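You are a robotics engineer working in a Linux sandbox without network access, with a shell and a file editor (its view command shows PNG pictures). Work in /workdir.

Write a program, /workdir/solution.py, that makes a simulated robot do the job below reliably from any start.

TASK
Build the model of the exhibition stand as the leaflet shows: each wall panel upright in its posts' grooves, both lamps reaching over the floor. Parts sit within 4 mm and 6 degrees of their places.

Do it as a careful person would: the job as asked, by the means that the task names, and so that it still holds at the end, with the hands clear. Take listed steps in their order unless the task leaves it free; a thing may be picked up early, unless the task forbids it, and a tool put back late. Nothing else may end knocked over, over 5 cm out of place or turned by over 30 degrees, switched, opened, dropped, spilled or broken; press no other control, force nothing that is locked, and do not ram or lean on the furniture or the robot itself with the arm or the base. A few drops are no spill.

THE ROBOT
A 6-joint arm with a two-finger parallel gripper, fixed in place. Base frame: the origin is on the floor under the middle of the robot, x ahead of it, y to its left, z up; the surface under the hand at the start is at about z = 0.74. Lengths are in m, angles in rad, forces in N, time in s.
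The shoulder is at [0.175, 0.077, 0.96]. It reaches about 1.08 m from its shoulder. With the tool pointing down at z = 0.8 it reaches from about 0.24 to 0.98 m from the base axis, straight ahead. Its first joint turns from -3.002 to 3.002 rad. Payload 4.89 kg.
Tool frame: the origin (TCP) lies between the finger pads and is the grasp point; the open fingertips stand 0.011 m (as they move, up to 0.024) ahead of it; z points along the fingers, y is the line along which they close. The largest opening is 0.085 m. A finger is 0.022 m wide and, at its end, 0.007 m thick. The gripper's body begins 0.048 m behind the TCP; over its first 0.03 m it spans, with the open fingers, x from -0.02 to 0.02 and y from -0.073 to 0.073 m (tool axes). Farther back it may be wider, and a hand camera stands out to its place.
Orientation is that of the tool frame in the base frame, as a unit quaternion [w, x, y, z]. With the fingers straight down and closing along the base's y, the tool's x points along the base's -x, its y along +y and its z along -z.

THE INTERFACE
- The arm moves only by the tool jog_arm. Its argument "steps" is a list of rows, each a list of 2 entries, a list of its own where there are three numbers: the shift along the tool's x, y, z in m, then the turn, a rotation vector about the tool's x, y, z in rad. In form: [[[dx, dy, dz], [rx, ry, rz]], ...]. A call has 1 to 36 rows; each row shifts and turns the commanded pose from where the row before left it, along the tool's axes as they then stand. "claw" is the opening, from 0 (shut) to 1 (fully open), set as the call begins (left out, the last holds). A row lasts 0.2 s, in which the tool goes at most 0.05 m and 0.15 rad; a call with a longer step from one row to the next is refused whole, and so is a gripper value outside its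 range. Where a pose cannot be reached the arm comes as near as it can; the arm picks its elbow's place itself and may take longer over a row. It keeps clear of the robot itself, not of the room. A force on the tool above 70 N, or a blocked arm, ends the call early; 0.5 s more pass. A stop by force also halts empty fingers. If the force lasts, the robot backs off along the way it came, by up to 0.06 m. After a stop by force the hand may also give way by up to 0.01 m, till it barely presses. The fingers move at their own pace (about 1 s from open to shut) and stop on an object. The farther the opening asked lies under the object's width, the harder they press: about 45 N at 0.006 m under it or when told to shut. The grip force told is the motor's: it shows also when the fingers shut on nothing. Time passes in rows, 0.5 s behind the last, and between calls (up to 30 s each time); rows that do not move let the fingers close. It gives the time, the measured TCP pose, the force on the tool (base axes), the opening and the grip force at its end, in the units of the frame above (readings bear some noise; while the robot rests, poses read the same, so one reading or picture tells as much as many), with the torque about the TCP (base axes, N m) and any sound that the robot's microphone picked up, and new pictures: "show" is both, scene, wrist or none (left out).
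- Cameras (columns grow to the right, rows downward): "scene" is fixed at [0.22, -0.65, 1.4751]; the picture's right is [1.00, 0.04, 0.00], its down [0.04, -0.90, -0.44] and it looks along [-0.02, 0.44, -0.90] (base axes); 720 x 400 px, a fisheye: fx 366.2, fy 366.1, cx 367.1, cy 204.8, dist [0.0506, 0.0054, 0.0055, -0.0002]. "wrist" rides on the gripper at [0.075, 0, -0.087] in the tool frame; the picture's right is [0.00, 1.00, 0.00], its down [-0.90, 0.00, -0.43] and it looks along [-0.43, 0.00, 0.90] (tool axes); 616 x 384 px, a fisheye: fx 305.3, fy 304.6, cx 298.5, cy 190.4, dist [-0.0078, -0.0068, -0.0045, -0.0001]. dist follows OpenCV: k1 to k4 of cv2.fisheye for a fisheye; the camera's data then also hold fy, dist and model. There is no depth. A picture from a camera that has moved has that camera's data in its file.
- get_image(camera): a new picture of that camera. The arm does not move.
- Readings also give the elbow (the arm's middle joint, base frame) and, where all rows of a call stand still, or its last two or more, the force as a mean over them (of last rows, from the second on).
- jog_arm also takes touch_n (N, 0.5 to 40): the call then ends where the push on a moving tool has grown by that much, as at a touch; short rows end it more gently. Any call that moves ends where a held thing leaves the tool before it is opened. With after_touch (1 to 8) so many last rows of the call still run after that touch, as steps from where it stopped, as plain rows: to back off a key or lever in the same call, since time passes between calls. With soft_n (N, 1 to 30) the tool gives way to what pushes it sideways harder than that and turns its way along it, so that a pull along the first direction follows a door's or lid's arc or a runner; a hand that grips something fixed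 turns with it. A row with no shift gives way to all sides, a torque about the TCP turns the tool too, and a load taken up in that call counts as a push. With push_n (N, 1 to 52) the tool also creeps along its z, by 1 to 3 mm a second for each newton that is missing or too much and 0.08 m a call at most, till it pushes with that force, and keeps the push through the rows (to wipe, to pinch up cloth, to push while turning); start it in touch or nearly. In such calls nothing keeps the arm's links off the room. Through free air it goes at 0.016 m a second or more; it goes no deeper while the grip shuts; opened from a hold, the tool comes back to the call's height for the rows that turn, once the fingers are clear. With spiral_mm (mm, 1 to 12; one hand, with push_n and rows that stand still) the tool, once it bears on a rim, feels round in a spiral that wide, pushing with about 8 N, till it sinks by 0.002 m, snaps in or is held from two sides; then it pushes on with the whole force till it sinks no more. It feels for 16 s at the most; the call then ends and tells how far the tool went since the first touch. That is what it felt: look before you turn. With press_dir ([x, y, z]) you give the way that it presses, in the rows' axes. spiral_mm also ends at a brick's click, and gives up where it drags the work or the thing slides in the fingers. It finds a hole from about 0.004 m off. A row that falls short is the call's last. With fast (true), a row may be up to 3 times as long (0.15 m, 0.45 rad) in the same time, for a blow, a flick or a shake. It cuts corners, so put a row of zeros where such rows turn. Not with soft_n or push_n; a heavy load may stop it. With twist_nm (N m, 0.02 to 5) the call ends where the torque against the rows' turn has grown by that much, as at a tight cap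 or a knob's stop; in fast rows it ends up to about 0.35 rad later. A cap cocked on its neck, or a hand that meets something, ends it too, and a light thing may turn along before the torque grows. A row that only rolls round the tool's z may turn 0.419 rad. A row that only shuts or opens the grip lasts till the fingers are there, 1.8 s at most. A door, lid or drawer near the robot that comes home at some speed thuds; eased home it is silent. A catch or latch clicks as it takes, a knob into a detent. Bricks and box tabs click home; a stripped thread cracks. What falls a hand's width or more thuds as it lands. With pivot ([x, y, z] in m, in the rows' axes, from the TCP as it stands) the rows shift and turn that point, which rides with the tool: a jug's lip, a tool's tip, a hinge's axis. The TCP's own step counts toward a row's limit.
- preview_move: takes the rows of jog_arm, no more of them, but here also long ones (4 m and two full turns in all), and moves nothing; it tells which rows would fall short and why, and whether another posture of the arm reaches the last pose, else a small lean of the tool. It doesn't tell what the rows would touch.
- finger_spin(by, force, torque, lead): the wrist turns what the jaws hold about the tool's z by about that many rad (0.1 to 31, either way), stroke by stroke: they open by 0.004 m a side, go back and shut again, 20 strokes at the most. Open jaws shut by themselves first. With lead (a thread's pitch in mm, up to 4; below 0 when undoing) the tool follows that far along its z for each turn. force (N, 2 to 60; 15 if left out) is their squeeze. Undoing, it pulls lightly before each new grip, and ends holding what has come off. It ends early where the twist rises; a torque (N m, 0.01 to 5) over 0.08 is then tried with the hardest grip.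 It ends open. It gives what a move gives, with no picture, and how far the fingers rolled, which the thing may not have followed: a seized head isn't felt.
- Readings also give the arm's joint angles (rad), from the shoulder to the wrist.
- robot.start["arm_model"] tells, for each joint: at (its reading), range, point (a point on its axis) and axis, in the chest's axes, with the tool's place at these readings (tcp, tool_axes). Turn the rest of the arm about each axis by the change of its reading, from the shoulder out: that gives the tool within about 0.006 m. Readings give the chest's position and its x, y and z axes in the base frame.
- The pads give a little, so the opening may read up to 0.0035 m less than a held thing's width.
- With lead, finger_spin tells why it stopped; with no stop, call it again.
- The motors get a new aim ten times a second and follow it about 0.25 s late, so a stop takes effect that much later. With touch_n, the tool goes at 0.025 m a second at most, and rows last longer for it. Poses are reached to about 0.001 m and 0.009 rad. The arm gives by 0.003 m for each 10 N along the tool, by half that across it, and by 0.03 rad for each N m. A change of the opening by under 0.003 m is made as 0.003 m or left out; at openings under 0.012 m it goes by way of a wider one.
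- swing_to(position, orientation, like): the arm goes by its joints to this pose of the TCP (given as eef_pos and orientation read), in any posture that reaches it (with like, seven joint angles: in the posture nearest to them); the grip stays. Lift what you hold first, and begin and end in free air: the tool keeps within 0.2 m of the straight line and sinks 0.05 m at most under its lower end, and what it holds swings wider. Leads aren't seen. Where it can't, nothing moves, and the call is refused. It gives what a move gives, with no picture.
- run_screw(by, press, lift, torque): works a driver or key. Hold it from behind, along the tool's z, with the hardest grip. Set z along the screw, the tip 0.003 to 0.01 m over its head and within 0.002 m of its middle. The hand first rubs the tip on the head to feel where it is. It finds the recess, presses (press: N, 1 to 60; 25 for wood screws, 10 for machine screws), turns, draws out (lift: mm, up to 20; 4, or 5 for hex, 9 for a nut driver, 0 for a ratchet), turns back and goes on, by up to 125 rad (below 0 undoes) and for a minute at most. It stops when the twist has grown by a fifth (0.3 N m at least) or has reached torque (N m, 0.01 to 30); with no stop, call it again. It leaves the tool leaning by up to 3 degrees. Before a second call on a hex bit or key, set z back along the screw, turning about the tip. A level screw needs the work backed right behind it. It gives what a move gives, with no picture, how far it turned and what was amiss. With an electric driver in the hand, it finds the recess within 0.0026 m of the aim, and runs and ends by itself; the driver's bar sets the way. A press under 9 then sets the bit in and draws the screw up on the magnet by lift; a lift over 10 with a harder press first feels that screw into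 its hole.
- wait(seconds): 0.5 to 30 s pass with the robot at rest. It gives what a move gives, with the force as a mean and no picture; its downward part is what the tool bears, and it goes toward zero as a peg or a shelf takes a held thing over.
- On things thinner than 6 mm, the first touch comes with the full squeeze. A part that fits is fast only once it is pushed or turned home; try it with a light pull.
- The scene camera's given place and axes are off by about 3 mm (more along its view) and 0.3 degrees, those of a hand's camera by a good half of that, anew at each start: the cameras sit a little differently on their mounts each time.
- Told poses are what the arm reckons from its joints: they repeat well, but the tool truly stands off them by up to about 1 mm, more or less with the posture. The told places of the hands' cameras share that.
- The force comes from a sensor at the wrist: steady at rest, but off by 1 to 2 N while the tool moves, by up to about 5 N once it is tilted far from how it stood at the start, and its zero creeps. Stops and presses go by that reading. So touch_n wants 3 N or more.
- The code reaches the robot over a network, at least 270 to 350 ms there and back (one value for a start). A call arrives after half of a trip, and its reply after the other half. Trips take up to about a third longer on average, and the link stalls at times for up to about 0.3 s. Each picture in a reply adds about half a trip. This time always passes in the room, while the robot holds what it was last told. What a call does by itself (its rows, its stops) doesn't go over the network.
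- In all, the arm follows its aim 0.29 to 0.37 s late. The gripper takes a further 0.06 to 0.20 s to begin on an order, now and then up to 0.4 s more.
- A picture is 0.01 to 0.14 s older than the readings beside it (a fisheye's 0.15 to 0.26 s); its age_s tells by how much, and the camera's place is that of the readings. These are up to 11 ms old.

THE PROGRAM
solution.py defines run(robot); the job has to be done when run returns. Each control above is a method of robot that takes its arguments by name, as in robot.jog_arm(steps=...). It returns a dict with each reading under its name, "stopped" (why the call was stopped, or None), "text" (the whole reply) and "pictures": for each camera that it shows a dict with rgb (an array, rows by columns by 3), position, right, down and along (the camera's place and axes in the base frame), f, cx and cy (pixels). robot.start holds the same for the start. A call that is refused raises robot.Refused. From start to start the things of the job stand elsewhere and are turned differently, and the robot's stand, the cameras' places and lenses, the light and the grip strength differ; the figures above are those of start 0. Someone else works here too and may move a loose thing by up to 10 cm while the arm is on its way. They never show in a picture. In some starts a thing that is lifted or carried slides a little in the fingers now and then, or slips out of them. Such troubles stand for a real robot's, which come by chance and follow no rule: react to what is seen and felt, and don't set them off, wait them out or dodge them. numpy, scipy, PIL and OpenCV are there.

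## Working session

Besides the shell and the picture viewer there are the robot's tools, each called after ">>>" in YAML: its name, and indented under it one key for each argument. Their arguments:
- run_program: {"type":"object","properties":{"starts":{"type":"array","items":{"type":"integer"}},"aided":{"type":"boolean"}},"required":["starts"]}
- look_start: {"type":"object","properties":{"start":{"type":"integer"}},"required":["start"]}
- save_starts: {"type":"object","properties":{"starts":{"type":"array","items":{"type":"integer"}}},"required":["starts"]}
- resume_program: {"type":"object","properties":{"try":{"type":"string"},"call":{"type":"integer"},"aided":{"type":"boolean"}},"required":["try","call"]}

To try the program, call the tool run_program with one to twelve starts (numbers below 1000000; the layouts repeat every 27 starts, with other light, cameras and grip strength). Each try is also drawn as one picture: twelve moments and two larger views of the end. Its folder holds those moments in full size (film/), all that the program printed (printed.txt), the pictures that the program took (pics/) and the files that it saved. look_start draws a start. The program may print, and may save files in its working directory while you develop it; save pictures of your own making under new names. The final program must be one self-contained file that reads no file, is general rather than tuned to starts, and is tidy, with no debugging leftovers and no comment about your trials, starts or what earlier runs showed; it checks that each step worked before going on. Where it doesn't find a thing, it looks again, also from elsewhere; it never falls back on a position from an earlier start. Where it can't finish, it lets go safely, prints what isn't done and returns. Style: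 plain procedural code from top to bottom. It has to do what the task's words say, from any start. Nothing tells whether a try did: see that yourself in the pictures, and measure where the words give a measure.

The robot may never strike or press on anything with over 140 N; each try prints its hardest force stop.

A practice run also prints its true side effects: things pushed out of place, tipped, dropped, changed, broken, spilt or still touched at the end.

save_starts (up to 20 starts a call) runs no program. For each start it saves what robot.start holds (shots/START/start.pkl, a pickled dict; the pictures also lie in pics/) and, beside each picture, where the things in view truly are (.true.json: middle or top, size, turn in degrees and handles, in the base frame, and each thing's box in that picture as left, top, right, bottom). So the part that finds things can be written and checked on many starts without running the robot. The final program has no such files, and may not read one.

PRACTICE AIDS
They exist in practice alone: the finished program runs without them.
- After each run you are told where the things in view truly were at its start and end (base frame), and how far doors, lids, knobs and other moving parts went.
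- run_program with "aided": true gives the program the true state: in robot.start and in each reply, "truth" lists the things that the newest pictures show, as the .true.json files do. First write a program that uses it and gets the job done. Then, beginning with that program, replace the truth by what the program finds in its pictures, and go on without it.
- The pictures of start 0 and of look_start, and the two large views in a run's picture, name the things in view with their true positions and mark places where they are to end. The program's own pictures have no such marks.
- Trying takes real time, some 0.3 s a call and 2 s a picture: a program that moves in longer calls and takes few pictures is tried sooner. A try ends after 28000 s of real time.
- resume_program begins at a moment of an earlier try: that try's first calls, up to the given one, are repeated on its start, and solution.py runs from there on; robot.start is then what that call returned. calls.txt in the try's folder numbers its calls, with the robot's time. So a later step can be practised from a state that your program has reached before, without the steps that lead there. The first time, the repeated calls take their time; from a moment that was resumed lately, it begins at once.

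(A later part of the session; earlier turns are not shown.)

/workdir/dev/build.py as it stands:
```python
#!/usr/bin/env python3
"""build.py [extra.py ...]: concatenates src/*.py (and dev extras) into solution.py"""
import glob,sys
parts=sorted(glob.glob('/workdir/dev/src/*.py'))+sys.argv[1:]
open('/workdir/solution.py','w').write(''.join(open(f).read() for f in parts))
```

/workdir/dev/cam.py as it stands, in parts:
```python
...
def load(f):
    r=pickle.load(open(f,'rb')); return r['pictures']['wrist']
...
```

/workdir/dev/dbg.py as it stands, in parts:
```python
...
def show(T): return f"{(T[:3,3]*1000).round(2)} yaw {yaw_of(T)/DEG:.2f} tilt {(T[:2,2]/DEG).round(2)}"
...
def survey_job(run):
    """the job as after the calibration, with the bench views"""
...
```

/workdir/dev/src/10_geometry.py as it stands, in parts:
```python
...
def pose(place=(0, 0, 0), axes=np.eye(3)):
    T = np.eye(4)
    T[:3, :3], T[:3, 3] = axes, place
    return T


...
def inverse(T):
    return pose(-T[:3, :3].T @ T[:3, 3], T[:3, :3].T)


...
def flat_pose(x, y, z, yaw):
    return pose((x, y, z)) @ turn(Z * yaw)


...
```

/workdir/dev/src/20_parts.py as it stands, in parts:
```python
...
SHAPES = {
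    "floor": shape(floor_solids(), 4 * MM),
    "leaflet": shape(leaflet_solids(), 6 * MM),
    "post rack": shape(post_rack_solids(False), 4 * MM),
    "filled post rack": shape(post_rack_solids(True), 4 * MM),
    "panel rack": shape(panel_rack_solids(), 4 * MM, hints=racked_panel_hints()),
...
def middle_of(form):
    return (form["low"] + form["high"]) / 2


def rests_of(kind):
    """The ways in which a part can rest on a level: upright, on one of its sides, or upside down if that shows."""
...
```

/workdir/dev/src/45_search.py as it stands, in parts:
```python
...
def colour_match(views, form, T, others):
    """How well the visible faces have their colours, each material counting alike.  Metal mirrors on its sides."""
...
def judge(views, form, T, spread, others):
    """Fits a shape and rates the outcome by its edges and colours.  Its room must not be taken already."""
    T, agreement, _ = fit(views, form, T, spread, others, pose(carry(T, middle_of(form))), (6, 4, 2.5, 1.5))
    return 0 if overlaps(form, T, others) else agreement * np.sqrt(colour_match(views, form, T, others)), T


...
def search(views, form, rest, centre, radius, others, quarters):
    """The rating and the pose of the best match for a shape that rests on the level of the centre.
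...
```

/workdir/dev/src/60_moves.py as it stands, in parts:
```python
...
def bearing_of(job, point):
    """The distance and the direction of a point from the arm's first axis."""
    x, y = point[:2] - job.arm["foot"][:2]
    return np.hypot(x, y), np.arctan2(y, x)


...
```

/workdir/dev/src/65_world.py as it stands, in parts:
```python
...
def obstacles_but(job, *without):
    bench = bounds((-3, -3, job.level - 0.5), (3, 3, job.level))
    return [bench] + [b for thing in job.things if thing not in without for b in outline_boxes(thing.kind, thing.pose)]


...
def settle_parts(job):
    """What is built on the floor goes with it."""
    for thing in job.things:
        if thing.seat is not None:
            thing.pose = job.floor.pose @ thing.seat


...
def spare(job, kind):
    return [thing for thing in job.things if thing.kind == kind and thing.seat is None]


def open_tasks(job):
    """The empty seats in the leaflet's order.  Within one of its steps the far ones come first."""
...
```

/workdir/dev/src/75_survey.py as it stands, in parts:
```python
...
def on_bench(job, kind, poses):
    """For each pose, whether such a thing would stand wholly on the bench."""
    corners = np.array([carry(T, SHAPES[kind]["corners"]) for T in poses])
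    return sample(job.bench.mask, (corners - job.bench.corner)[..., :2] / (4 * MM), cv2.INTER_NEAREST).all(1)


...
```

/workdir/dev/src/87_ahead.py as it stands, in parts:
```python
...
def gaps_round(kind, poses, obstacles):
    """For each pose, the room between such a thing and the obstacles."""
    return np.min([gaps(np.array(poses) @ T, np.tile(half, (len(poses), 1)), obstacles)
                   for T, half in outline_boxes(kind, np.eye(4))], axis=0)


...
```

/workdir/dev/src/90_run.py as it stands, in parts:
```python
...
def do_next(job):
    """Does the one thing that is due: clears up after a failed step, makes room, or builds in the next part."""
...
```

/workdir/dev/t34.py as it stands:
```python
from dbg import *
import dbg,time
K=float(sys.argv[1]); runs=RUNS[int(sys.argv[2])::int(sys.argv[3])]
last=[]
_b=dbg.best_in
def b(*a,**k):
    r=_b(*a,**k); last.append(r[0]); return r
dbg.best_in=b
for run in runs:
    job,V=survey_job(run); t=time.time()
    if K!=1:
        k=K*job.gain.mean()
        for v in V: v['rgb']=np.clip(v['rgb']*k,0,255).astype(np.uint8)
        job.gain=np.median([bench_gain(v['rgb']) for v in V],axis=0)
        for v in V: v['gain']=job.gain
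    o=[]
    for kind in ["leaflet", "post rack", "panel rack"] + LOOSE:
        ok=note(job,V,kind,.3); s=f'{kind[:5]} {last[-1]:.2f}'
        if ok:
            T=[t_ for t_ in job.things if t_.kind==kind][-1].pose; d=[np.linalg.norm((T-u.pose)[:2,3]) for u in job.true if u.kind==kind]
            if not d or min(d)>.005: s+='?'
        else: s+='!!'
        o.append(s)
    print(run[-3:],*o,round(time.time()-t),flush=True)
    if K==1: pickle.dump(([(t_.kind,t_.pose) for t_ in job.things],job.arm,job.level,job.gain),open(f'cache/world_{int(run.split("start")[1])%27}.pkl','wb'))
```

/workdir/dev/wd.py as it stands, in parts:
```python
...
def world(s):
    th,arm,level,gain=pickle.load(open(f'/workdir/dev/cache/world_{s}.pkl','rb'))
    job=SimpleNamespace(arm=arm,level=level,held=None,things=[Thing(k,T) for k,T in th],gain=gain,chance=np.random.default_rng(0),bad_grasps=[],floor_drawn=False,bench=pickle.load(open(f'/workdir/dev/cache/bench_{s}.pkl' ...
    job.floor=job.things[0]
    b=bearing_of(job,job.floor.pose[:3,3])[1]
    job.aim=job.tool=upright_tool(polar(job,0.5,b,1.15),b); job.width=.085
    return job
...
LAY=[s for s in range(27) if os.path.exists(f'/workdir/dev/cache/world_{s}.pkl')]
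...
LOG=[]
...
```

```bash
cd /workdir/dev; cat > t59.py <<'EOF'
from wd import *
import collections
def stage(s,kind):
    job=world(s); job.floor_drawn=True
    for k,place in open_tasks(job):
        if k==kind and (kind!='post' or len(spare(job,'post'))==1): break
        p=spare(job,k)[0]; p.seat=place
    settle_parts(job); return job,spare(job,kind)[0]
def drop(job,part,rng,rest):
    for _ in range(999):
        c=job.floor.pose[:3,3]+np.r_[rng.uniform(-.3,.3,2),0]; on=rng.random()<.25
        T=flat_pose(c[0],c[1],job.level+on*.028,rng.uniform(-np.pi,np.pi))@rest
        if bearing_of(job,c)[0]>bearing_of(job,job.floor.pose[:3,3])[0]+.1: continue
        L=np.abs((inverse(job.floor.pose)@T@pose(middle_of(SHAPES[part.kind])))[:2,3])
        if on and (L[0]>.14 or L[1]>.1): continue
        if on_bench(job,part.kind,[T])[0] and gaps_round(part.kind,[T],obstacles_but(job,part,*([job.floor] if on else []))[1:])[0]>.002:
            part.pose=T; return on
if __name__=='__main__':
  rng=np.random.default_rng(1)
  for kind,ri in [a.split(':') for a in sys.argv[2:]]:
    res=[]
    for s in LAY[::int(sys.argv[1])]:
        job,part=stage(s,kind); on=drop(job,part,rng,rests_of(kind)[int(ri)]); LOG.clear(); t=time.time()
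        try:
            for k in range(5):
                if part.seat is None: do_next(job)
        except Trouble as e: LOG.append('NO')
        res.append(part.seat is not None); print(s,kind,ri,'F' if on else '',*LOG,round(time.time()-t),end=' | ',flush=True)
    print('\n',kind,ri,sum(res),len(res))
EOF
OMP_NUM_THREADS=1 timeout 550 python3 t59.py 3 post:1 tower:1 > o1.txt & OMP_NUM_THREADS=1 timeout 550 python3 t59.py 4 lamp:1 lamp:2 lamp:4 beam:1 table:1 table:2 plinth:1 counter:1 > o2.txt; wait; cat o1.txt o2.txt
```

```text
0 post 1  ASIDE:post8.9 22 | 3 post 1  ASIDE:post8.9 18 | 6 post 1  ASIDE:post9.8 21 | 9 post 1  NO 2 | 12 post 1  ASIDE:post9.0 ASIDE:lamp4.9 34 | 15 post 1  ASIDE:post8.9 21 | 18 post 1  ASIDE:lamp7.5 ASIDE:post8.9 42 | 21 post 1  ASIDE:lamp9.0 NO 15 | 
 post 1 6 8
0 tower 1  ASIDE:beam1.4 NO 15 | 3 tower 1 F NO 5 | 6 tower 1  ASIDE:towe7.0 24 | 9 tower 1  ASIDE:towe6.9 25 | 12 tower 1  ASIDE:towe7.2 ASIDE:lamp4.9 33 | 15 tower 1 F ASIDE:towe6.9 22 | 18 tower 1 F ASIDE:towe7.7 12 | 21 tower 1 F NO 4 | 
 tower 1 5 8
0 lamp 1  NO 2 | 4 lamp 1 F NO 1 | 8 lamp 1  ASIDE:beam0.9 NO 7 | 12 lamp 1 F ASIDE:lamp5.0 NO 12 | 16 lamp 1  ASIDE:lamp11.4 12 | 20 lamp 1  ASIDE:beam1.0 ASIDE:lamp9.9 22 | 
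 lamp 1 2 6
0 lamp 2  NO 1 | 4 lamp 2  ASIDE:beam0.9 NO 7 | 8 lamp 2  NO 20 | 12 lamp 2  ASIDE:lamp5.0 NO 36 | 16 lamp 2  ASIDE:lamp6.2 16 | 20 lamp 2  NO 1 | 
 lamp 2 1 6
0 lamp 4  NO 2 | 4 lamp 4  NO 1 | 8 lamp 4  ASIDE:beam0.9 NO 6 | 12 lamp 4  ASIDE:lamp5.0 ASIDE:beam0.9 NO 18 | 16 lamp 4 F NO 1 | 20 lamp 4  ASIDE:beam1.0 NO 6 | 
 lamp 4 0 6
0 beam 1  NO 0 | 4 beam 1  NO 1 | 8 beam 1  NO 1 | 12 beam 1  NO 0 | 16 beam 1  NO 1 | 20 beam 1  NO 1 | 
 beam 1 0 6
0 table 1 F NO 5 | 4 table 1  ASIDE:lamp0.9 NO 23 | 8 table 1 F NO 4 | 12 table 1  ASIDE:lamp4.9 NO 20 | 16 table 1  NO 4 | 20 table 1 F NO 4 | 
 table 1 0 6
0 table 2  NO 5 | 4 table 2 F NO 4 | 8 table 2 F NO 3 | 12 table 2  ASIDE:lamp4.9 NO 18 | 16 table 2 F NO 3 | 20 table 2  ASIDE:beam2.0 NO 18 | 
 table 2 0 6
0 plinth 1  ASIDE:towe0.1 ASIDE:post1.8 ASIDE:post0.1 NO 34 | 4 plinth 1  ASIDE:beam1.0 ASIDE:plin7.6 46 | 8 plinth 1  ASIDE:coun0.2 ASIDE:plin7.7 23 | 12 plinth 1 F ASIDE:plin7.8 ASIDE:lamp4.9 40 | 16 plinth 1  NO 4 | 20 plinth 1 F ASIDE:plin7.8 20 | 
 plinth 1 4 6
0 counter 1  ASIDE:beam1.4 NO 14 | 4 counter 1 F ASIDE:coun7.8 14 | 8 counter 1 F NO 3 | 12 counter 1  ASIDE:lamp6.0 ASIDE:post1.8 ASIDE:post1.8 ASIDE:tabl0.2 NO 50 | 16 counter 1  ASIDE:coun8.0 10 | 
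```

```bash
cd /workdir/dev; cp -r cache cache_bak_024 2>/dev/null; (OMP_NUM_THREADS=1 python3 t34.py 1 0 2 > o1.txt 2>&1 & OMP_NUM_THREADS=1 python3 t34.py 1 1 2 > o2.txt 2>&1; wait); cat o1.txt o2.txt
```

```text
rt0 leafl 0.59 post  0.52 panel 0.41 beam 0.59 count 0.67 tower 0.65 table 0.62 plint 0.52 lamp 0.50 lamp 0.44 46
t10 leafl 0.51 post  0.56 panel 0.42 beam 0.61 count 0.69 tower 0.62 table 0.68 plint 0.55 lamp 0.53 lamp 0.53 34
201 leafl 0.53 post  0.50 panel 0.42 beam 0.60 count 0.65 tower 0.56 table 0.55 plint 0.50 lamp 0.54 lamp 0.50 47
203 leafl 0.61 post  0.49 panel 0.38 beam 0.56 count 0.62 tower 0.53 table 0.55 plint 0.47 lamp 0.49 lamp 0.48 60
205 leafl 0.60 post  0.48 panel 0.41 beam 0.54 count 0.61 tower 0.54 table 0.54 plint 0.39 lamp 0.53 lamp 0.52 42
208 leafl 0.53 post  0.46 panel 0.36 beam 0.64 count 0.59 tower 0.51 table 0.55 plint 0.36 lamp 0.52 lamp 0.44 51
206 leafl 0.53 post  0.44 panel 0.36 beam 0.52 count 0.60 tower 0.59 table 0.50 plint 0.38 lamp 0.48 lamp 0.44 61
211 leafl 0.53? post  0.53 panel 0.49? beam 0.59 count 0.62 tower 0.60 table 0.54 plint 0.59 lamp 0.62 lamp 0.60 31
218 leafl 0.61 post  0.50 panel 0.41 beam 0.55 count 0.63 tower 0.61 table 0.56 plint 0.50 lamp 0.58 lamp 0.50 39
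220 leafl 0.52 post  0.53 panel 0.43 beam 0.58 count 0.63 tower 0.58 table 0.57 plint 0.56 lamp 0.61 lamp 0.60 30
222 leafl 0.60 post  0.44 panel 0.35 beam 0.57 count 0.62 tower 0.45 table 0.50 plint 0.31 lamp 0.49 lamp 0.44 68
224 leafl 0.50 post  0.49 panel 0.39 beam 0.56 count 0.68 tower 0.60 table 0.60 plint 0.53 lamp 0.56 lamp 0.54 37
rt1 leafl 0.53 post  0.45 panel 0.36 beam 0.52 count 0.65 tower 0.61 table 0.54 plint 0.42 lamp 0.48 lamp 0.44 65
200 leafl 0.62 post  0.51? panel 0.43 beam 0.62 count 0.63 tower 0.67 table 0.64 plint 0.64 lamp 0.59 lamp 0.59 33
202 leafl 0.52 post  0.49 panel 0.41 beam 0.62 count 0.67 tower 0.61 table 0.60 plint 0.50 lamp 0.62 lamp 0.54 38
204 leafl 0.51 post  0.46 panel 0.38 beam 0.55 count 0.64 tower 0.57 table 0.57 plint 0.47 lamp 0.53 lamp 0.45 53
207 leafl 0.57 post  0.52 panel 0.41 beam 0.57 count 0.68 tower 0.60 table 0.54 plint 0.57 lamp 0.60 lamp 0.56 30
209 leafl 0.60 post  0.50 panel 0.40 beam 0.67 count 0.77 tower 0.63 table 0.56 plint 0.50 lamp 0.52 lamp 0.51 38
210 leafl 0.66 post  0.47 panel 0.39 beam 0.60 count 0.70 tower 0.51 table 0.61 plint 0.44 lamp 0.58 lamp 0.48 50
212 leafl 0.63 post  0.53 panel 0.41 beam 0.59 count 0.65 tower 0.62 table 0.60 plint 0.48 lamp 0.60 lamp 0.56 36
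219 leafl 0.60? post  0.46 panel 0.38 beam 0.58 count 0.55 tower 0.53 table 0.53 plint 0.44 lamp 0.50 lamp 0.45 56
221 leafl 0.58 post  0.47 panel 0.36 beam 0.55 count 0.65 tower 0.59 table 0.57 plint 0.46 lamp 0.55 lamp 0.51 41
223 leafl 0.55 post  0.49 panel 0.46 beam 0.51 count 0.65 tower 0.66 table 0.65 plint 0.56 lamp 0.61 lamp 0.52 36
225 leafl 0.60 post  0.46 panel 0.38 beam 0.56 count 0.55 tower 0.58 table 0.38? plint 0.45 lamp 0.48 lamp 0.43 66
```

```bash
cd /workdir/dev; cat > t60.py <<'EOF'
import pickle,numpy as np,glob
for s in range(24):
    a,b=[pickle.load(open(f'{d}/world_{s}.pkl','rb'))[0] for d in ('cache_bak_024','cache')]
    for k,T in a:
        d=min([np.linalg.norm((T-U)[:3,3])+0.02*(k in('lamp','leaflet'))*np.linalg.norm((T-U)[:3,0]) for j,U in b if j==k] or [9])
        if d>.002: print(s,k,round(d*1e3,1),T[:3,3].round(3),[U[:3,3].round(3) for j,U in b if j==k][:2])
EOF
python3 t60.py; cat > t61.py <<'EOF'
from dbg import *
for run,kind in (('022_start225','table'),('022_start222','plinth')):
    job,V=survey_job(run); s=int(run.split('start')[1])%27
    for d in ('cache_bak_024','cache'):
        th=pickle.load(open(f'{d}/world_{s}.pkl','rb'))[0]; T=[T for k,T in th if k==kind][0]
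        others=[(SHAPES[k]['solids'],U) for k,U in th if U is not T]
        r,U=judge(V,SHAPES[kind],T,(8,8,1,.1,.1,20),others); print(run,d,round(r,2),show(U),colour_match(V,SHAPES[kind],U,others))
    print([ (t['centre'],t['yaw']) for v in V[:1] for t in v['truth'] if kind in t['name']])
EOF
python3 t61.py
```

```text
4 leaflet 4.3 [0.645 0.771 0.742] [array([0.643, 0.769, 0.738])]
9 leaflet 6.9 [0.581 0.824 0.736] [array([0.584, 0.827, 0.742])]
11 leaflet 5.9 [0.661 0.669 0.736] [array([0.664, 0.671, 0.741])]
12 leaflet 4.9 [0.66  0.701 0.742] [array([0.658, 0.698, 0.738])]
14 leaflet 6.2 [0.665 0.73  0.737] [array([0.668, 0.733, 0.742])]
16 leaflet 6.7 [ 0.799 -0.489  0.736] [array([ 0.802, -0.491,  0.742])]
17 leaflet 5.1 [0.643 0.831 0.74 ] [array([0.641, 0.829, 0.737])]
18 leaflet 6.6 [0.734 0.775 0.737] [array([0.738, 0.778, 0.742])]
20 leaflet 6.1 [0.554 0.794 0.738] [array([0.556, 0.796, 0.743])]
21 leaflet 6.6 [0.651 0.737 0.737] [array([0.654, 0.74 , 0.742])]
23 leaflet 6.0 [0.525 0.73  0.737] [array([0.527, 0.733, 0.742])]
022_start225 cache_bak_024 0.35 [746.23 372.32 741.76] yaw 7.08 tilt [-0.09  0.03] 0.5238895686009315
022_start225 cache 0.36 [746.26 372.32 741.76] yaw 6.21 tilt [-0.1   0.03] 0.5243309817274427
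[([0.747, 0.373, 0.769], 102.0)]
022_start222 cache_bak_024 0.3 [406.88 540.72 743.45] yaw -55.56 tilt [ 0.01 -0.03] 0.34035986405649543
022_start222 cache 0.29 [407.07 540.72 743.55] yaw -56.27 tilt [ 0.01 -0.05] 0.3364436600347917
[([0.406, 0.54, 0.765], 35.0)]
```

```bash
cd /workdir/dev; python3 build.py x_log.py; cat > lg.py <<'EOF'
"""summary of dev logs: python3 lg.py 025"""
import glob,re,sys,numpy as np
for f in sorted(glob.glob(f'/workdir/runs/{sys.argv[1]}*/log.txt')):
    L=open(f).read().split('\n'); o=[]; kind=''; miss=0; first=False; took=0
    for l in L:
        n=l.split(']')[0][1:]
        m=re.search(r'plan (\w+)( panel)? ([\d.]+)',l)
        if m:
            kind=m.group(1); first=True; miss=0; took+=1
            if float(m.group(3))>5: o.append(f'{n}:{kind}cost{m.group(3)}')
        if 'POKE' in l:
            if 'False' in l: miss+=1
            elif miss>1: o.append(f'{n}:{kind}miss{miss}')
        m=re.search(r'hold ([\d.]+) \[([^\]]*)\] \[([^\]]*)\]',l)
        if m:
            a=float(m.group(1)); t=np.array(m.group(2).split(),float); r=np.array(m.group(3).split(),float)
            if a<0.45 or (first and (abs(t[2])>2.5 or abs(r[1])>2)): o.append(f'{n}:{kind}hold{a}/{t[2]:.0f}/{r[1]:.0f}')
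            first=False
        m=re.search(r'confirm (\w+)( panel)? (\d+) ([\d.]+)',l)
        if m and float(m.group(4))<0.55: o.append(f'{n}:conf-{m.group(1)}{m.group(3)}/{m.group(4)}')
        if 'floor False' in l: o.append(f'{n}:floorFalse')
        if 'SET_DOWN' in l: o.append(f'{n}:aside-{kind}')
        if 'DRAW' in l: o.append(f'{n}:DRAW')
        if 'TROUBLE in do_next' in l or 'TROUBLE in s' in l or 'TROUBLE in wi' in l: o.append(f'{n}:T({l.split("TROUBLE in ")[1].split(" ",1)[1][:45]})')
        if 'SOUND' in l: o.append(f'{n}:'+l.split('heard')[-1][:12])
        if 'STOPPED' in l: o.append(f'{n}:STOP({l.split("STOPPED")[1][:60]})')
    print(f.split('/')[3],L[-2][-16:],'takes',took,'|',' '.join(o)[:int(sys.argv[2]) if len(sys.argv)>2 else 700])
EOF
python3 lg.py 023 400
```

```text
023_start245 [539] END 1898 takes 17 | 19:lampcost9.4 25:aside-lamp 39:aside-beam 46:DRAW 56:conf-floor3/0.14 79:STOP( stopped in row 27: the held thing left the tool; the comman) 79:T(the tower slipped out of the fingers) 84:conf-tower3/0.24 85:towercost7.3 91:aside-tower 169:towerhold0.69/-3/0 273:T(the tower does not go in) 273:aside-tower 274:STOP( stopped in row 7: the held thing left the tool; the command) 274:: thud 274:T(the to
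023_start259 [355] END 1159 takes 18 | 24:aside-post 179:postmiss2
023_start260 [353] END 1378 takes 19 | 19:lampcost7.0 25:aside-lamp 40:aside-beam 49:DRAW 59:conf-floor3/0.22 232:tealcost7.8 287:purplecost7.2
```

>>> run_program:
  starts: [294,295,296,275,276,283]
  aided: true

```text
start 294: the program ran to its end; ended at 971 s after 359 calls; force stops 0; side effects: none; picture: runs/025_start294/film.png
truly, at the start (base frame, m): model floor middle [0.385, 0.675, 0.754], turned -48.0 degrees; grooved post middle [0.562, 0.449, 0.821], turned -45.0 degrees; grooved post middle [0.598, 0.414, 0.821], turned -45.0 degrees; grooved post middle [0.598, 0.484, 0.821], turned -45.0 degrees; grooved post middle [0.633, 0.449, 0.821], turned -45.0 degrees; grooved post middle [0.633, 0.52, 0.821], turned -45.0 degrees; grooved post middle [0.668, 0.484, 0.821], turned -45.0 degrees; white wall panel middle [0.1, 0.765, 0.804], turned -45.0 degrees; orange wall panel middle [0.143, 0.807, 0.804], turned -45.0 degrees; teal wall panel middle [0.185, 0.85, 0.804], turned -45.0 degrees; purple wall panel middle [0.225, 0.89, 0.804], turned -45.0 degrees; model counter middle [0.703, 0.551, 0.766], turned 165.0 degrees; model plinth middle [0.795, 0.682, 0.765], turned -85.0 degrees; model tower middle [0.696, 0.399, 0.778], turned -135.0 degrees; model table middle [0.507, 0.245, 0.769], turned -46.0 degrees; fascia beam middle [0.209, 0.561, 0.751], turned -44.0 degrees
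truly, at the end (base frame, m): model floor middle [0.386, 0.675, 0.754], turned -48.0 degrees; grooved post middle [0.547, 0.635, 0.823], turned 42.0 degrees; grooved post middle [0.411, 0.512, 0.823], turned 42.0 degrees; grooved post middle [0.485, 0.703, 0.823], turned -48.0 degrees; grooved post middle [0.225, 0.715, 0.823], turned -48.0 degrees; grooved post middle [0.361, 0.839, 0.823], turned -48.0 degrees; grooved post middle [0.423, 0.772, 0.823], turned -48.0 degrees; white wall panel middle [0.454, 0.737, 0.828], turned -48.0 degrees; orange wall panel middle [0.516, 0.669, 0.828], turned -47.0 degrees; teal wall panel middle [0.391, 0.806, 0.828], turned -48.0 degrees; purple wall panel middle [0.293, 0.778, 0.828], turned -138.0 degrees; model counter middle [0.4, 0.593, 0.788], turned -47.0 degrees; model plinth middle [0.351, 0.765, 0.787], turned -137.0 degrees; model tower middle [0.469, 0.636, 0.8], turned 132.0 degrees; model table middle [0.329, 0.685, 0.791], turned 24.0 degrees; fascia beam middle [0.318, 0.614, 0.9], turned -48.0 degrees
The stand is built.

start 295: the program ran to its end; ended at 930 s after 342 calls; force stops 0; side effects: none; picture: runs/025_start295/film.png
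truly, at the start (base frame, m): model floor middle [0.653, -0.035, 0.754], turned 101.0 degrees; grooved post middle [0.615, -0.28, 0.821], turned -90.0 degrees; grooved post middle [0.615, -0.33, 0.821], turned -90.0 degrees; grooved post middle [0.665, -0.28, 0.821], turned -90.0 degrees; grooved post middle [0.665, -0.33, 0.821], turned -90.0 degrees; grooved post middle [0.715, -0.28, 0.821], turned -90.0 degrees; grooved post middle [0.715, -0.33, 0.821], turned -90.0 degrees; white wall panel middle [0.512, 0.27, 0.804], turned -90.0 degrees; orange wall panel middle [0.572, 0.27, 0.804], turned -90.0 degrees; teal wall panel middle [0.632, 0.27, 0.804], turned -90.0 degrees; purple wall panel middle [0.688, 0.27, 0.804], turned -90.0 degrees; model counter middle [0.693, -0.372, 0.766], turned -167.0 degrees; model plinth middle [0.663, -0.509, 0.765], turned 82.0 degrees; model tower middle [0.437, -0.307, 0.778], turned 5.0 degrees; model table middle [0.542, -0.303, 0.769], turned -175.0 degrees; fascia beam middle [0.438, 0.005, 0.751], turned -93.0 degrees
truly, at the end (base frame, m): model floor middle [0.653, -0.035, 0.754], turned 101.0 degrees; grooved post middle [0.572, -0.098, 0.823], turned 11.0 degrees; grooved post middle [0.537, 0.083, 0.823], turned 11.0 degrees; grooved post middle [0.589, -0.188, 0.823], turned -79.0 degrees; grooved post middle [0.554, -0.007, 0.823], turned -79.0 degrees; grooved post middle [0.77, -0.153, 0.823], turned -79.0 degrees; grooved post middle [0.718, 0.118, 0.823], turned -79.0 degrees; white wall panel middle [0.563, -0.052, 0.828], turned -79.0 degrees; orange wall panel middle [0.546, 0.039, 0.828], turned -79.0 degrees; teal wall panel middle [0.581, -0.143, 0.828], turned 101.0 degrees; purple wall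 panel middle [0.68, -0.171, 0.828], turned 11.0 degrees; model counter middle [0.684, 0.043, 0.788], turned 101.0 degrees; model plinth middle [0.636, -0.13, 0.787], turned 101.0 degrees; model tower middle [0.603, 0.042, 0.8], turned 11.0 degrees; model table middle [0.696, -0.072, 0.791], turned 165.0 degrees; fascia beam middle [0.744, -0.017, 0.9], turned 101.0 degrees
The stand is built.

start 296: the program ran to its end; ended at 906 s after 313 calls; force stops 0; side effects: none; picture: runs/025_start296/film.png
truly, at the start (base frame, m): model floor middle [0.43, 0.638, 0.754], turned -45.0 degrees; grooved post middle [0.598, 0.484, 0.821], turned -45.0 degrees; grooved post middle [0.633, 0.449, 0.821], turned -45.0 degrees; grooved post middle [0.633, 0.52, 0.821], turned -45.0 degrees; grooved post middle [0.668, 0.484, 0.821], turned -45.0 degrees; grooved post middle [0.668, 0.555, 0.821], turned -45.0 degrees; grooved post middle [0.704, 0.52, 0.821], turned -45.0 degrees; white wall panel middle [0.136, 0.8, 0.804], turned -45.0 degrees; orange wall panel middle [0.178, 0.843, 0.804], turned -45.0 degrees; teal wall panel middle [0.221, 0.885, 0.804], turned -45.0 degrees; purple wall panel middle [0.26, 0.925, 0.804], turned -45.0 degrees; model counter middle [0.476, 0.401, 0.766], turned -121.0 degrees; model plinth middle [0.571, 0.262, 0.765], turned 103.0 degrees; model tower middle [0.708, 0.619, 0.778], turned -122.0 degrees; model table middle [0.678, 0.392, 0.769], turned -103.0 degrees; fascia beam middle [0.304, 0.507, 0.751], turned -47.0 degrees
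truly, at the end (base frame, m): model floor middle [0.43, 0.638, 0.754], turned -45.0 degrees; grooved post middle [0.592, 0.606, 0.823], turned 46.0 degrees; grooved post middle [0.463, 0.475, 0.823], turned 45.0 degrees; grooved post middle [0.527, 0.671, 0.823], turned -45.0 degrees; grooved post middle [0.267, 0.67, 0.823], turned -45.0 degrees; grooved post middle [0.396, 0.8, 0.823], turned -45.0 degrees; grooved post middle [0.462, 0.735, 0.823], turned -45.0 degrees; white wall panel middle [0.494, 0.703, 0.828], turned -45.0 degrees; orange wall panel middle [0.559, 0.639, 0.828], turned 135.0 degrees; teal wall panel middle [0.429, 0.769, 0.828], turned -45.0 degrees; purple wall panel middle [0.332, 0.736, 0.828], turned -135.0 degrees; model counter middle [0.447, 0.556, 0.788], turned 135.0 degrees; model plinth middle [0.39, 0.726, 0.787], turned 135.0 degrees; model tower middle [0.514, 0.603, 0.8], turned 45.0 degrees; model table middle [0.373, 0.644, 0.791], turned -150.0 degrees; fascia beam middle [0.365, 0.573, 0.9], turned -45.0 degrees
The stand is built.

start 275: the program ran to its end; ended at 1017 s after 348 calls; force stops 0; side effects: none; picture: runs/025_start275/film.png
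truly, at the start (base frame, m): model floor middle [0.485, 0.671, 0.754], turned -46.0 degrees; grooved post middle [0.668, 0.484, 0.821], turned -45.0 degrees; grooved post middle [0.704, 0.449, 0.821], turned -45.0 degrees; grooved post middle [0.704, 0.52, 0.821], turned -45.0 degrees; grooved post middle [0.739, 0.484, 0.821], turned -45.0 degrees; grooved post middle [0.739, 0.555, 0.821], turned -45.0 degrees; grooved post middle [0.774, 0.52, 0.821], turned -45.0 degrees; white wall panel middle [0.206, 0.8, 0.804], turned -45.0 degrees; orange wall panel middle [0.249, 0.843, 0.804], turned -45.0 degrees; teal wall panel middle [0.291, 0.885, 0.804], turned -45.0 degrees; purple wall panel middle [0.331, 0.925, 0.804], turned -45.0 degrees; model counter middle [0.734, 0.245, 0.766], turned 69.0 degrees; model plinth middle [0.764, 0.404, 0.765], turned 102.0 degrees; model tower middle [0.617, 0.401, 0.778], turned 90.0 degrees; model table middle [0.57, 0.349, 0.769], turned -31.0 degrees; fascia beam middle [0.359, 0.552, 0.751], turned 144.0 degrees
truly, at the end (base frame, m): model floor middle [0.477, 0.632, 0.754], turned -46.0 degrees; grooved post middle [0.639, 0.597, 0.823], turned 44.0 degrees; grooved post middle [0.507, 0.469, 0.823], turned 44.0 degrees; grooved post middle [0.575, 0.663, 0.823], turned -46.0 degrees; grooved post middle [0.314, 0.667, 0.823], turned -46.0 degrees; grooved post middle [0.446, 0.795, 0.823], turned -46.0 degrees; grooved post middle [0.51, 0.729, 0.823], turned -46.0 degrees; white wall panel middle [0.542, 0.697, 0.828], turned -46.0 degrees; orange wall panel middle [0.607, 0.63, 0.828], turned -46.0 degrees; teal wall panel middle [0.478, 0.763, 0.828], turned -46.0 degrees; purple wall panel middle [0.381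, 0.731, 0.828], turned -136.0 degrees; model counter middle [0.493, 0.55, 0.788], turned -46.0 degrees; model plinth middle [0.439, 0.721, 0.787], turned 45.0 degrees; model tower middle [0.561, 0.595, 0.8], turned 134.0 degrees; model table middle [0.42, 0.639, 0.791], turned 14.0 degrees; fascia beam middle [0.411, 0.568, 0.9], turned 134.0 degrees
The stand is built.

start 276: the program ran to its end; ended at 1379 s after 428 calls; force stops 0; side effects: none; picture: runs/025_start276/film.png
truly, at the start (base frame, m): model floor middle [0.594, 0.594, 0.754], turned -47.0 degrees; grooved post middle [0.739, 0.414, 0.821], turned -45.0 degrees; grooved post middle [0.774, 0.378, 0.821], turned -45.0 degrees; grooved post middle [0.774, 0.449, 0.821], turned -45.0 degrees; grooved post middle [0.81, 0.414, 0.821], turned -45.0 degrees; grooved post middle [0.81, 0.484, 0.821], turned -45.0 degrees; grooved post middle [0.845, 0.449, 0.821], turned -45.0 degrees; white wall panel middle [0.277, 0.73, 0.804], turned -45.0 degrees; orange wall panel middle [0.32, 0.772, 0.804], turned -45.0 degrees; teal wall panel middle [0.362, 0.815, 0.804], turned -45.0 degrees; purple wall panel middle [0.402, 0.854, 0.804], turned -45.0 degrees; model counter middle [0.667, 0.337, 0.766], turned -105.0 degrees; model plinth middle [0.406, 0.54, 0.765], turned 35.0 degrees; model tower middle [0.933, 0.423, 0.778], turned -50.0 degrees; model table middle [0.513, 0.428, 0.769], turned 136.0 degrees; fascia beam middle [0.436, 0.434, 0.751], turned -46.0 degrees
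truly, at the end (base frame, m): model floor middle [0.567, 0.565, 0.754], turned -47.0 degrees; grooved post middle [0.602, 0.662, 0.823], turned 43.0 degrees; grooved post middle [0.728, 0.528, 0.823], turned -47.0 degrees; grooved post middle [0.539, 0.729, 0.823], turned -46.0 degrees; grooved post middle [0.665, 0.595, 0.823], turned -47.0 degrees; grooved post middle [0.405, 0.603, 0.823], turned 43.0 degrees; grooved post middle [0.594, 0.402, 0.823], turned -47.0 degrees; white wall panel middle [0.634, 0.628, 0.828], turned 133.0 degrees; orange wall panel middle [0.696, 0.561, 0.828], turned 133.0 degrees; teal wall panel middle [0.571, 0.695, 0.828], turned -47.0 degrees; purple wall panel middle [0.472, 0.665, 0.828], turned -137.0 degrees; model counter middle [0.582, 0.483, 0.788], turned 133.0 degrees; model plinth middle [0.53, 0.655, 0.787], turned 133.0 degrees; model tower middle [0.651, 0.527, 0.8], turned 43.0 degrees; model table middle [0.51, 0.574, 0.791], turned -179.0 degrees; fascia beam middle [0.5, 0.502, 0.9], turned -47.0 degrees
Trouble: the fingers did not get the tower.
Trouble: the fingers did not get the tower.
Trouble: the fingers did not get the tower.
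Trouble: the fingers did not get the tower.
The stand is built.

start 283: the program ran to its end; ended at 1219 s after 315 calls; force stops 0; side effects: none; picture: runs/025_start283/film.png
truly, at the start (base frame, m): model floor middle [0.524, 0.663, 0.754], turned 122.0 degrees; grooved post middle [0.668, 0.484, 0.821], turned -45.0 degrees; grooved post middle [0.704, 0.449, 0.821], turned -45.0 degrees; grooved post middle [0.704, 0.52, 0.821], turned -45.0 degrees; grooved post middle [0.739, 0.484, 0.821], turned -45.0 degrees; grooved post middle [0.739, 0.555, 0.821], turned -45.0 degrees; grooved post middle [0.774, 0.52, 0.821], turned -45.0 degrees; white wall panel middle [0.206, 0.8, 0.804], turned -45.0 degrees; orange wall panel middle [0.249, 0.843, 0.804], turned -45.0 degrees; teal wall panel middle [0.291, 0.885, 0.804], turned -45.0 degrees; purple wall panel middle [0.331, 0.925, 0.804], turned -45.0 degrees; model counter middle [0.779, 0.207, 0.766], turned 50.0 degrees; model plinth middle [0.569, 0.321, 0.765], turned -143.0 degrees; model tower middle [0.579, 0.392, 0.778], turned -97.0 degrees; model table middle [0.732, 0.302, 0.769], turned 3.0 degrees; fascia beam middle [0.346, 0.539, 0.751], turned 124.0 degrees
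truly, at the end (base frame, m): model floor middle [0.557, 0.615, 0.771], turned 101.0 degrees; grooved post middle [0.558, 0.689, 0.814], turned -66.0 degrees; grooved post middle [0.704, 0.449, 0.821], turned -45.0 degrees; grooved post middle [0.704, 0.52, 0.821], turned -45.0 degrees; grooved post middle [0.739, 0.484, 0.821], turned -45.0 degrees; grooved post middle [0.739, 0.555, 0.821], turned -45.0 degrees; grooved post middle [0.774, 0.52, 0.821], turned -45.0 degrees; white wall panel middle [0.206, 0.8, 0.804], turned -45.0 degrees; orange wall panel middle [0.249, 0.843, 0.804], turned -45.0 degrees; teal wall panel middle [0.291, 0.885, 0.804], turned -45.0 degrees; purple wall panel middle [0.331, 0.925, 0.804], turned -45.0 degrees; model counter middle [0.545, 0.681, 0.794], turned 119.0 degrees; model plinth middle [0.405, 0.509, 0.751], turned -56.0 degrees; model tower middle [0.387, 0.639, 0.754], turned -160.0 degrees; model table middle [0.352, 0.529, 0.765], turned 125.0 degrees; fascia beam middle [0.338, 0.534, 0.751], turned 124.0 degrees
Trouble: the floor is not to be seen.
Trouble: the arm did not arrive: it fell short.
Trouble: the floor is not to be seen.
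Trouble: the floor is not to be seen.
Trouble: the floor is not to be seen.
Trouble: the floor is not to be seen.
Trouble: the floor is not to be seen.
Trouble: the floor is not to be seen.
Trouble: the floor is not to be seen.
Trouble: the floor is not to be seen.
Trouble: the floor is not to be seen.
Trouble: the floor is not to be seen.
Trouble: the floor is not to be seen.
Trouble: the floor is not to be seen.
Trouble: the floor is not to be seen.
Trouble: the floor is not to be seen.
Trouble: the floor is not to be seen.
Not done: post, post, post, post, post, post, orange panel, white panel, teal panel, purple panel, lamp, lamp, beam.
```

```bash
cd /workdir/dev; python3 lg.py 025 900; cd ../runs/025_start283; grep -v "best " log.txt | sed -n 1,110p | cut -c1-140 | tail -62
```

```text
025_start275 [348] END 1378 takes 18 | 24:aside-beam 32:DRAW
025_start276 [428] END 1816 takes 24 | 18:conf-post8/0.54 18:conf-post8/0.51 25:aside-plinth 37:towercost5.3 44:T(the fingers did not get the tower) 48:towercost6.1 54:T(the fingers did not get the tower) 58:towercost6.7 65:T(the fingers did not get the tower) 69:towercost7.3 75:T(the fingers did not get the tower) 79:towercost8.1 84:aside-tower 99:aside-table 108:DRAW 128:plinthhold0.53/-3/-1
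025_start283 [315] END 1336 takes 5 | 18:conf-post8/0.54 27:counterhold0.82/4/-0 67:tablemiss3 108:posthold0.57/0/-2 132:floorFalse 133:STOP( stopped in row 14: the held thing left the tool; the comman) 133:: thud 147:T(the floor is not to be seen) 149:T(the arm did not arrive: it fell short) 152:conf-floor3/0.1 160:T(the floor is not to be seen) 163:conf-floor3/0.07 171:T(the floor is not to be seen) 174:conf-floor3/0.08 182:T(the floor is not to be seen) 185:conf-floor3/0.09 193:T(the floor is not to be seen) 196:conf-floor3/0.08 204:T(the floor is not to be seen) 207:conf-floor3/0.06 215:T(the floor is not to be seen) 218:conf-floor3/0.08 226:T(the floor is not to be seen) 229:conf-floor3/0.07 237:T(the floor is not to be seen) 240:conf-floor3/0.07 248:T(the floor is not to be seen) 251:conf-floor3/0.09 259:T(the floor is not to be seen) 262:conf-floor3/0.08 270:T(the floor is not to be seen) 273:conf-floor3/0.07 281:T(th
025_start294 [359] END 1299 takes 17 | 216:postmiss2
025_start295 [342] END 1240 takes 18 | 19:lampcost7.1 24:aside-lamp
025_start296 [313] END 1178 takes 17 | 181:posthold0.82/25/0
[78]   floor True 0.95 [0.42 0.17 0.16] [ 0.05 -0.05 -0.02]
[81]   steer 2 [ 0.19 -0.08  0.3 ] [ 0.36 -0.11 -0.12]
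[82]   POKE tower True [ 0.35  0.17 -1.1 ] [ 0.36 -0.11 -0.12] [-0.3, -0.1, 4.1]
[84]   floor True 0.83 [0.01 0.09 0.06] [-0.06  0.04  0.04]
[84]   confirm tower 1 0.8 [ 0.41  0.09 -0.26] [0.06 0.02 0.13]
[84] ===== ['plinth'] held None doubt [] 392 s
[85]   plan plinth 0.1 [-0.    0.   43.87] [  0. 180.   0.] 0.04
[86]   confirm plinth 1 0.73 [-0.28 -0.73 -1.7 ] [ 0.21 -0.32 -2.21]
[90]   took 22.0 [0.27 0.   1.13] [ 0.   -0.24  0.  ]
[93]   hold 0.69 [ 0.04  0.55 -0.27] [-0.04  0.29  0.06]
[93]   floor True 0.98 [-0.46 -0.1  -0.23] [0.09 0.07 0.01]
[96]   steer 2 [-0.17 -0.29 -0.13] [ 0.3  -0.55 -0.15]
[97]   POKE plinth True [-0.12  0.16  0.17] [ 0.3  -0.55 -0.15] [0.5, 0.2, 0.8]
[99]   floor True 0.97 [-0.14  0.2   0.28] [-0.02  0.01 -0.02]
[99]   confirm plinth 1 0.74 [-0.51 -0.09  0.04] [ 0.25  0.42 -0.02]
[99] ===== ['post'] held None doubt [] 436 s
[100]   plan post 3.9 [ -0.   -13.07  97.55] [-90.73  90.73  52.38] 0.033
[101]   confirm post 1 0.63 [-0.11 -3.12  0.39] [ 0.24  0.28 -3.18]
[105]   took 16.1 [-0.   -0.79  0.12] [-0.18  0.   -0.  ]
[108]   hold 0.57 [ 0.89 -0.06  0.34] [-0.25 -2.26  0.41]
[108]   floor True 0.9 [ 0.55  0.94 -0.41] [ 0.03 -0.03 -0.11]
[110]   steer 1 [ 0.61  0.07 -0.49] [0.15 0.17 0.09]
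[111]   POKE post False [ 0.11 -0.02 20.15] [0.29 0.13 0.11] [0.0, 1.6, 0.5]
[114]   hold 0.59 [-1.26 -0.07 -0.62] [ 0.03 -0.04 -0.05]
[114]   floor True 0.91 [-0.03  0.06 -0.42] [-0.01 -0.01 -0.  ]
[116]   steer 1 [0.04 0.44 0.36] [0.29 0.09 0.09]
[117]   POKE post False [ 0.04 -0.25 21.74] [0.2  0.12 0.1 ] [0.4, 1.9, -1.3]
[120]   hold 0.58 [0.09 0.09 0.14] [ 0.02 -0.06 -0.02]
[120]   floor True 0.9 [-0.11  0.18  0.11] [ 0.    0.01 -0.08]
[123]   steer 2 [-0.01 -0.02  0.81] [-0.12  0.29  0.22]
[127]   POKE post False [-0.01 -1.3  12.51] [-0.1   0.35  0.12] [-2.2, 0.8, 1.8]
[132]   hold 0.6 [-8.82  0.24 -4.6 ] [-0.3  -0.34  0.48]
[132]   floor False 0.04 [-0.   -0.    0.35] [ 0.01 -0.01 -0.  ]
[133]    STOPPED stopped in row 14: the held thing left the tool; the commanded pose is now the measured one [-0.2, 0.5, 0.4] 0.0
[133]    SOUND heard: thud
[147]   TROUBLE in do_next the floor is not to be seen
[147] ===== ['post'] held post doubt ['floor'] 616 s
[149]   TROUBLE in do_next the arm did not arrive: it fell short
[149] ===== ['post'] held None doubt ['floor', 'post'] 619 s
[152]   confirm floor 3 0.1 [-0.05  0.96 -0.05] [ 1.33 -0.48 -0.33]
[160]   TROUBLE in do_next the floor is not to be seen
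[160] ===== ['post'] held None doubt ['floor', 'post'] 663 s
[163]   confirm floor 3 0.07 [-1.97 -0.76  0.5 ] [ 2.07 -0.92  0.06]
[171]   TROUBLE in do_next the floor is not to be seen
[171] ===== ['post'] held None doubt ['floor', 'post'] 711 s
[174]   confirm floor 3 0.08 [-0.33  0.08 -0.38] [ 1.15 -1.31 -0.21]
[182]   TROUBLE in do_next the floor is not to be seen
[182] ===== ['post'] held None doubt ['floor', 'post'] 758 s
[185]   confirm floor 3 0.09 [-1.46  0.83  0.39] [ 1.89 -0.82 -0.16]
[193]   TROUBLE in do_next the floor is not to be seen
[193] ===== ['post'] held None doubt ['floor', 'post'] 804 s
[196]   confirm floor 3 0.08 [-0.95  0.52  0.15] [ 1.49 -0.98 -0.06]
[204]   TROUBLE in do_next the floor is not to be seen
[204] ===== ['post'] held None doubt ['floor', 'post'] 849 s
[207]   confirm floor 3 0.06 [-2.52  0.3   1.82] [ 1.7  -0.89  0.02]
[215]   TROUBLE in do_next the floor is not to be seen
[215] ===== ['post'] held None doubt ['floor', 'post'] 895 s
[218]   confirm floor 3 0.08 [-0.71  1.14 -0.19] [ 1.25 -1.14 -0.06]
[226]   TROUBLE in do_next the floor is not to be seen
[226] ===== ['post'] held None doubt ['floor', 'post'] 942 s
[229]   confirm floor 3 0.07 [-1.04 -0.38  0.78] [ 1.89 -0.76  0.58]
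[237]   TROUBLE in do_next the floor is not to be seen
```

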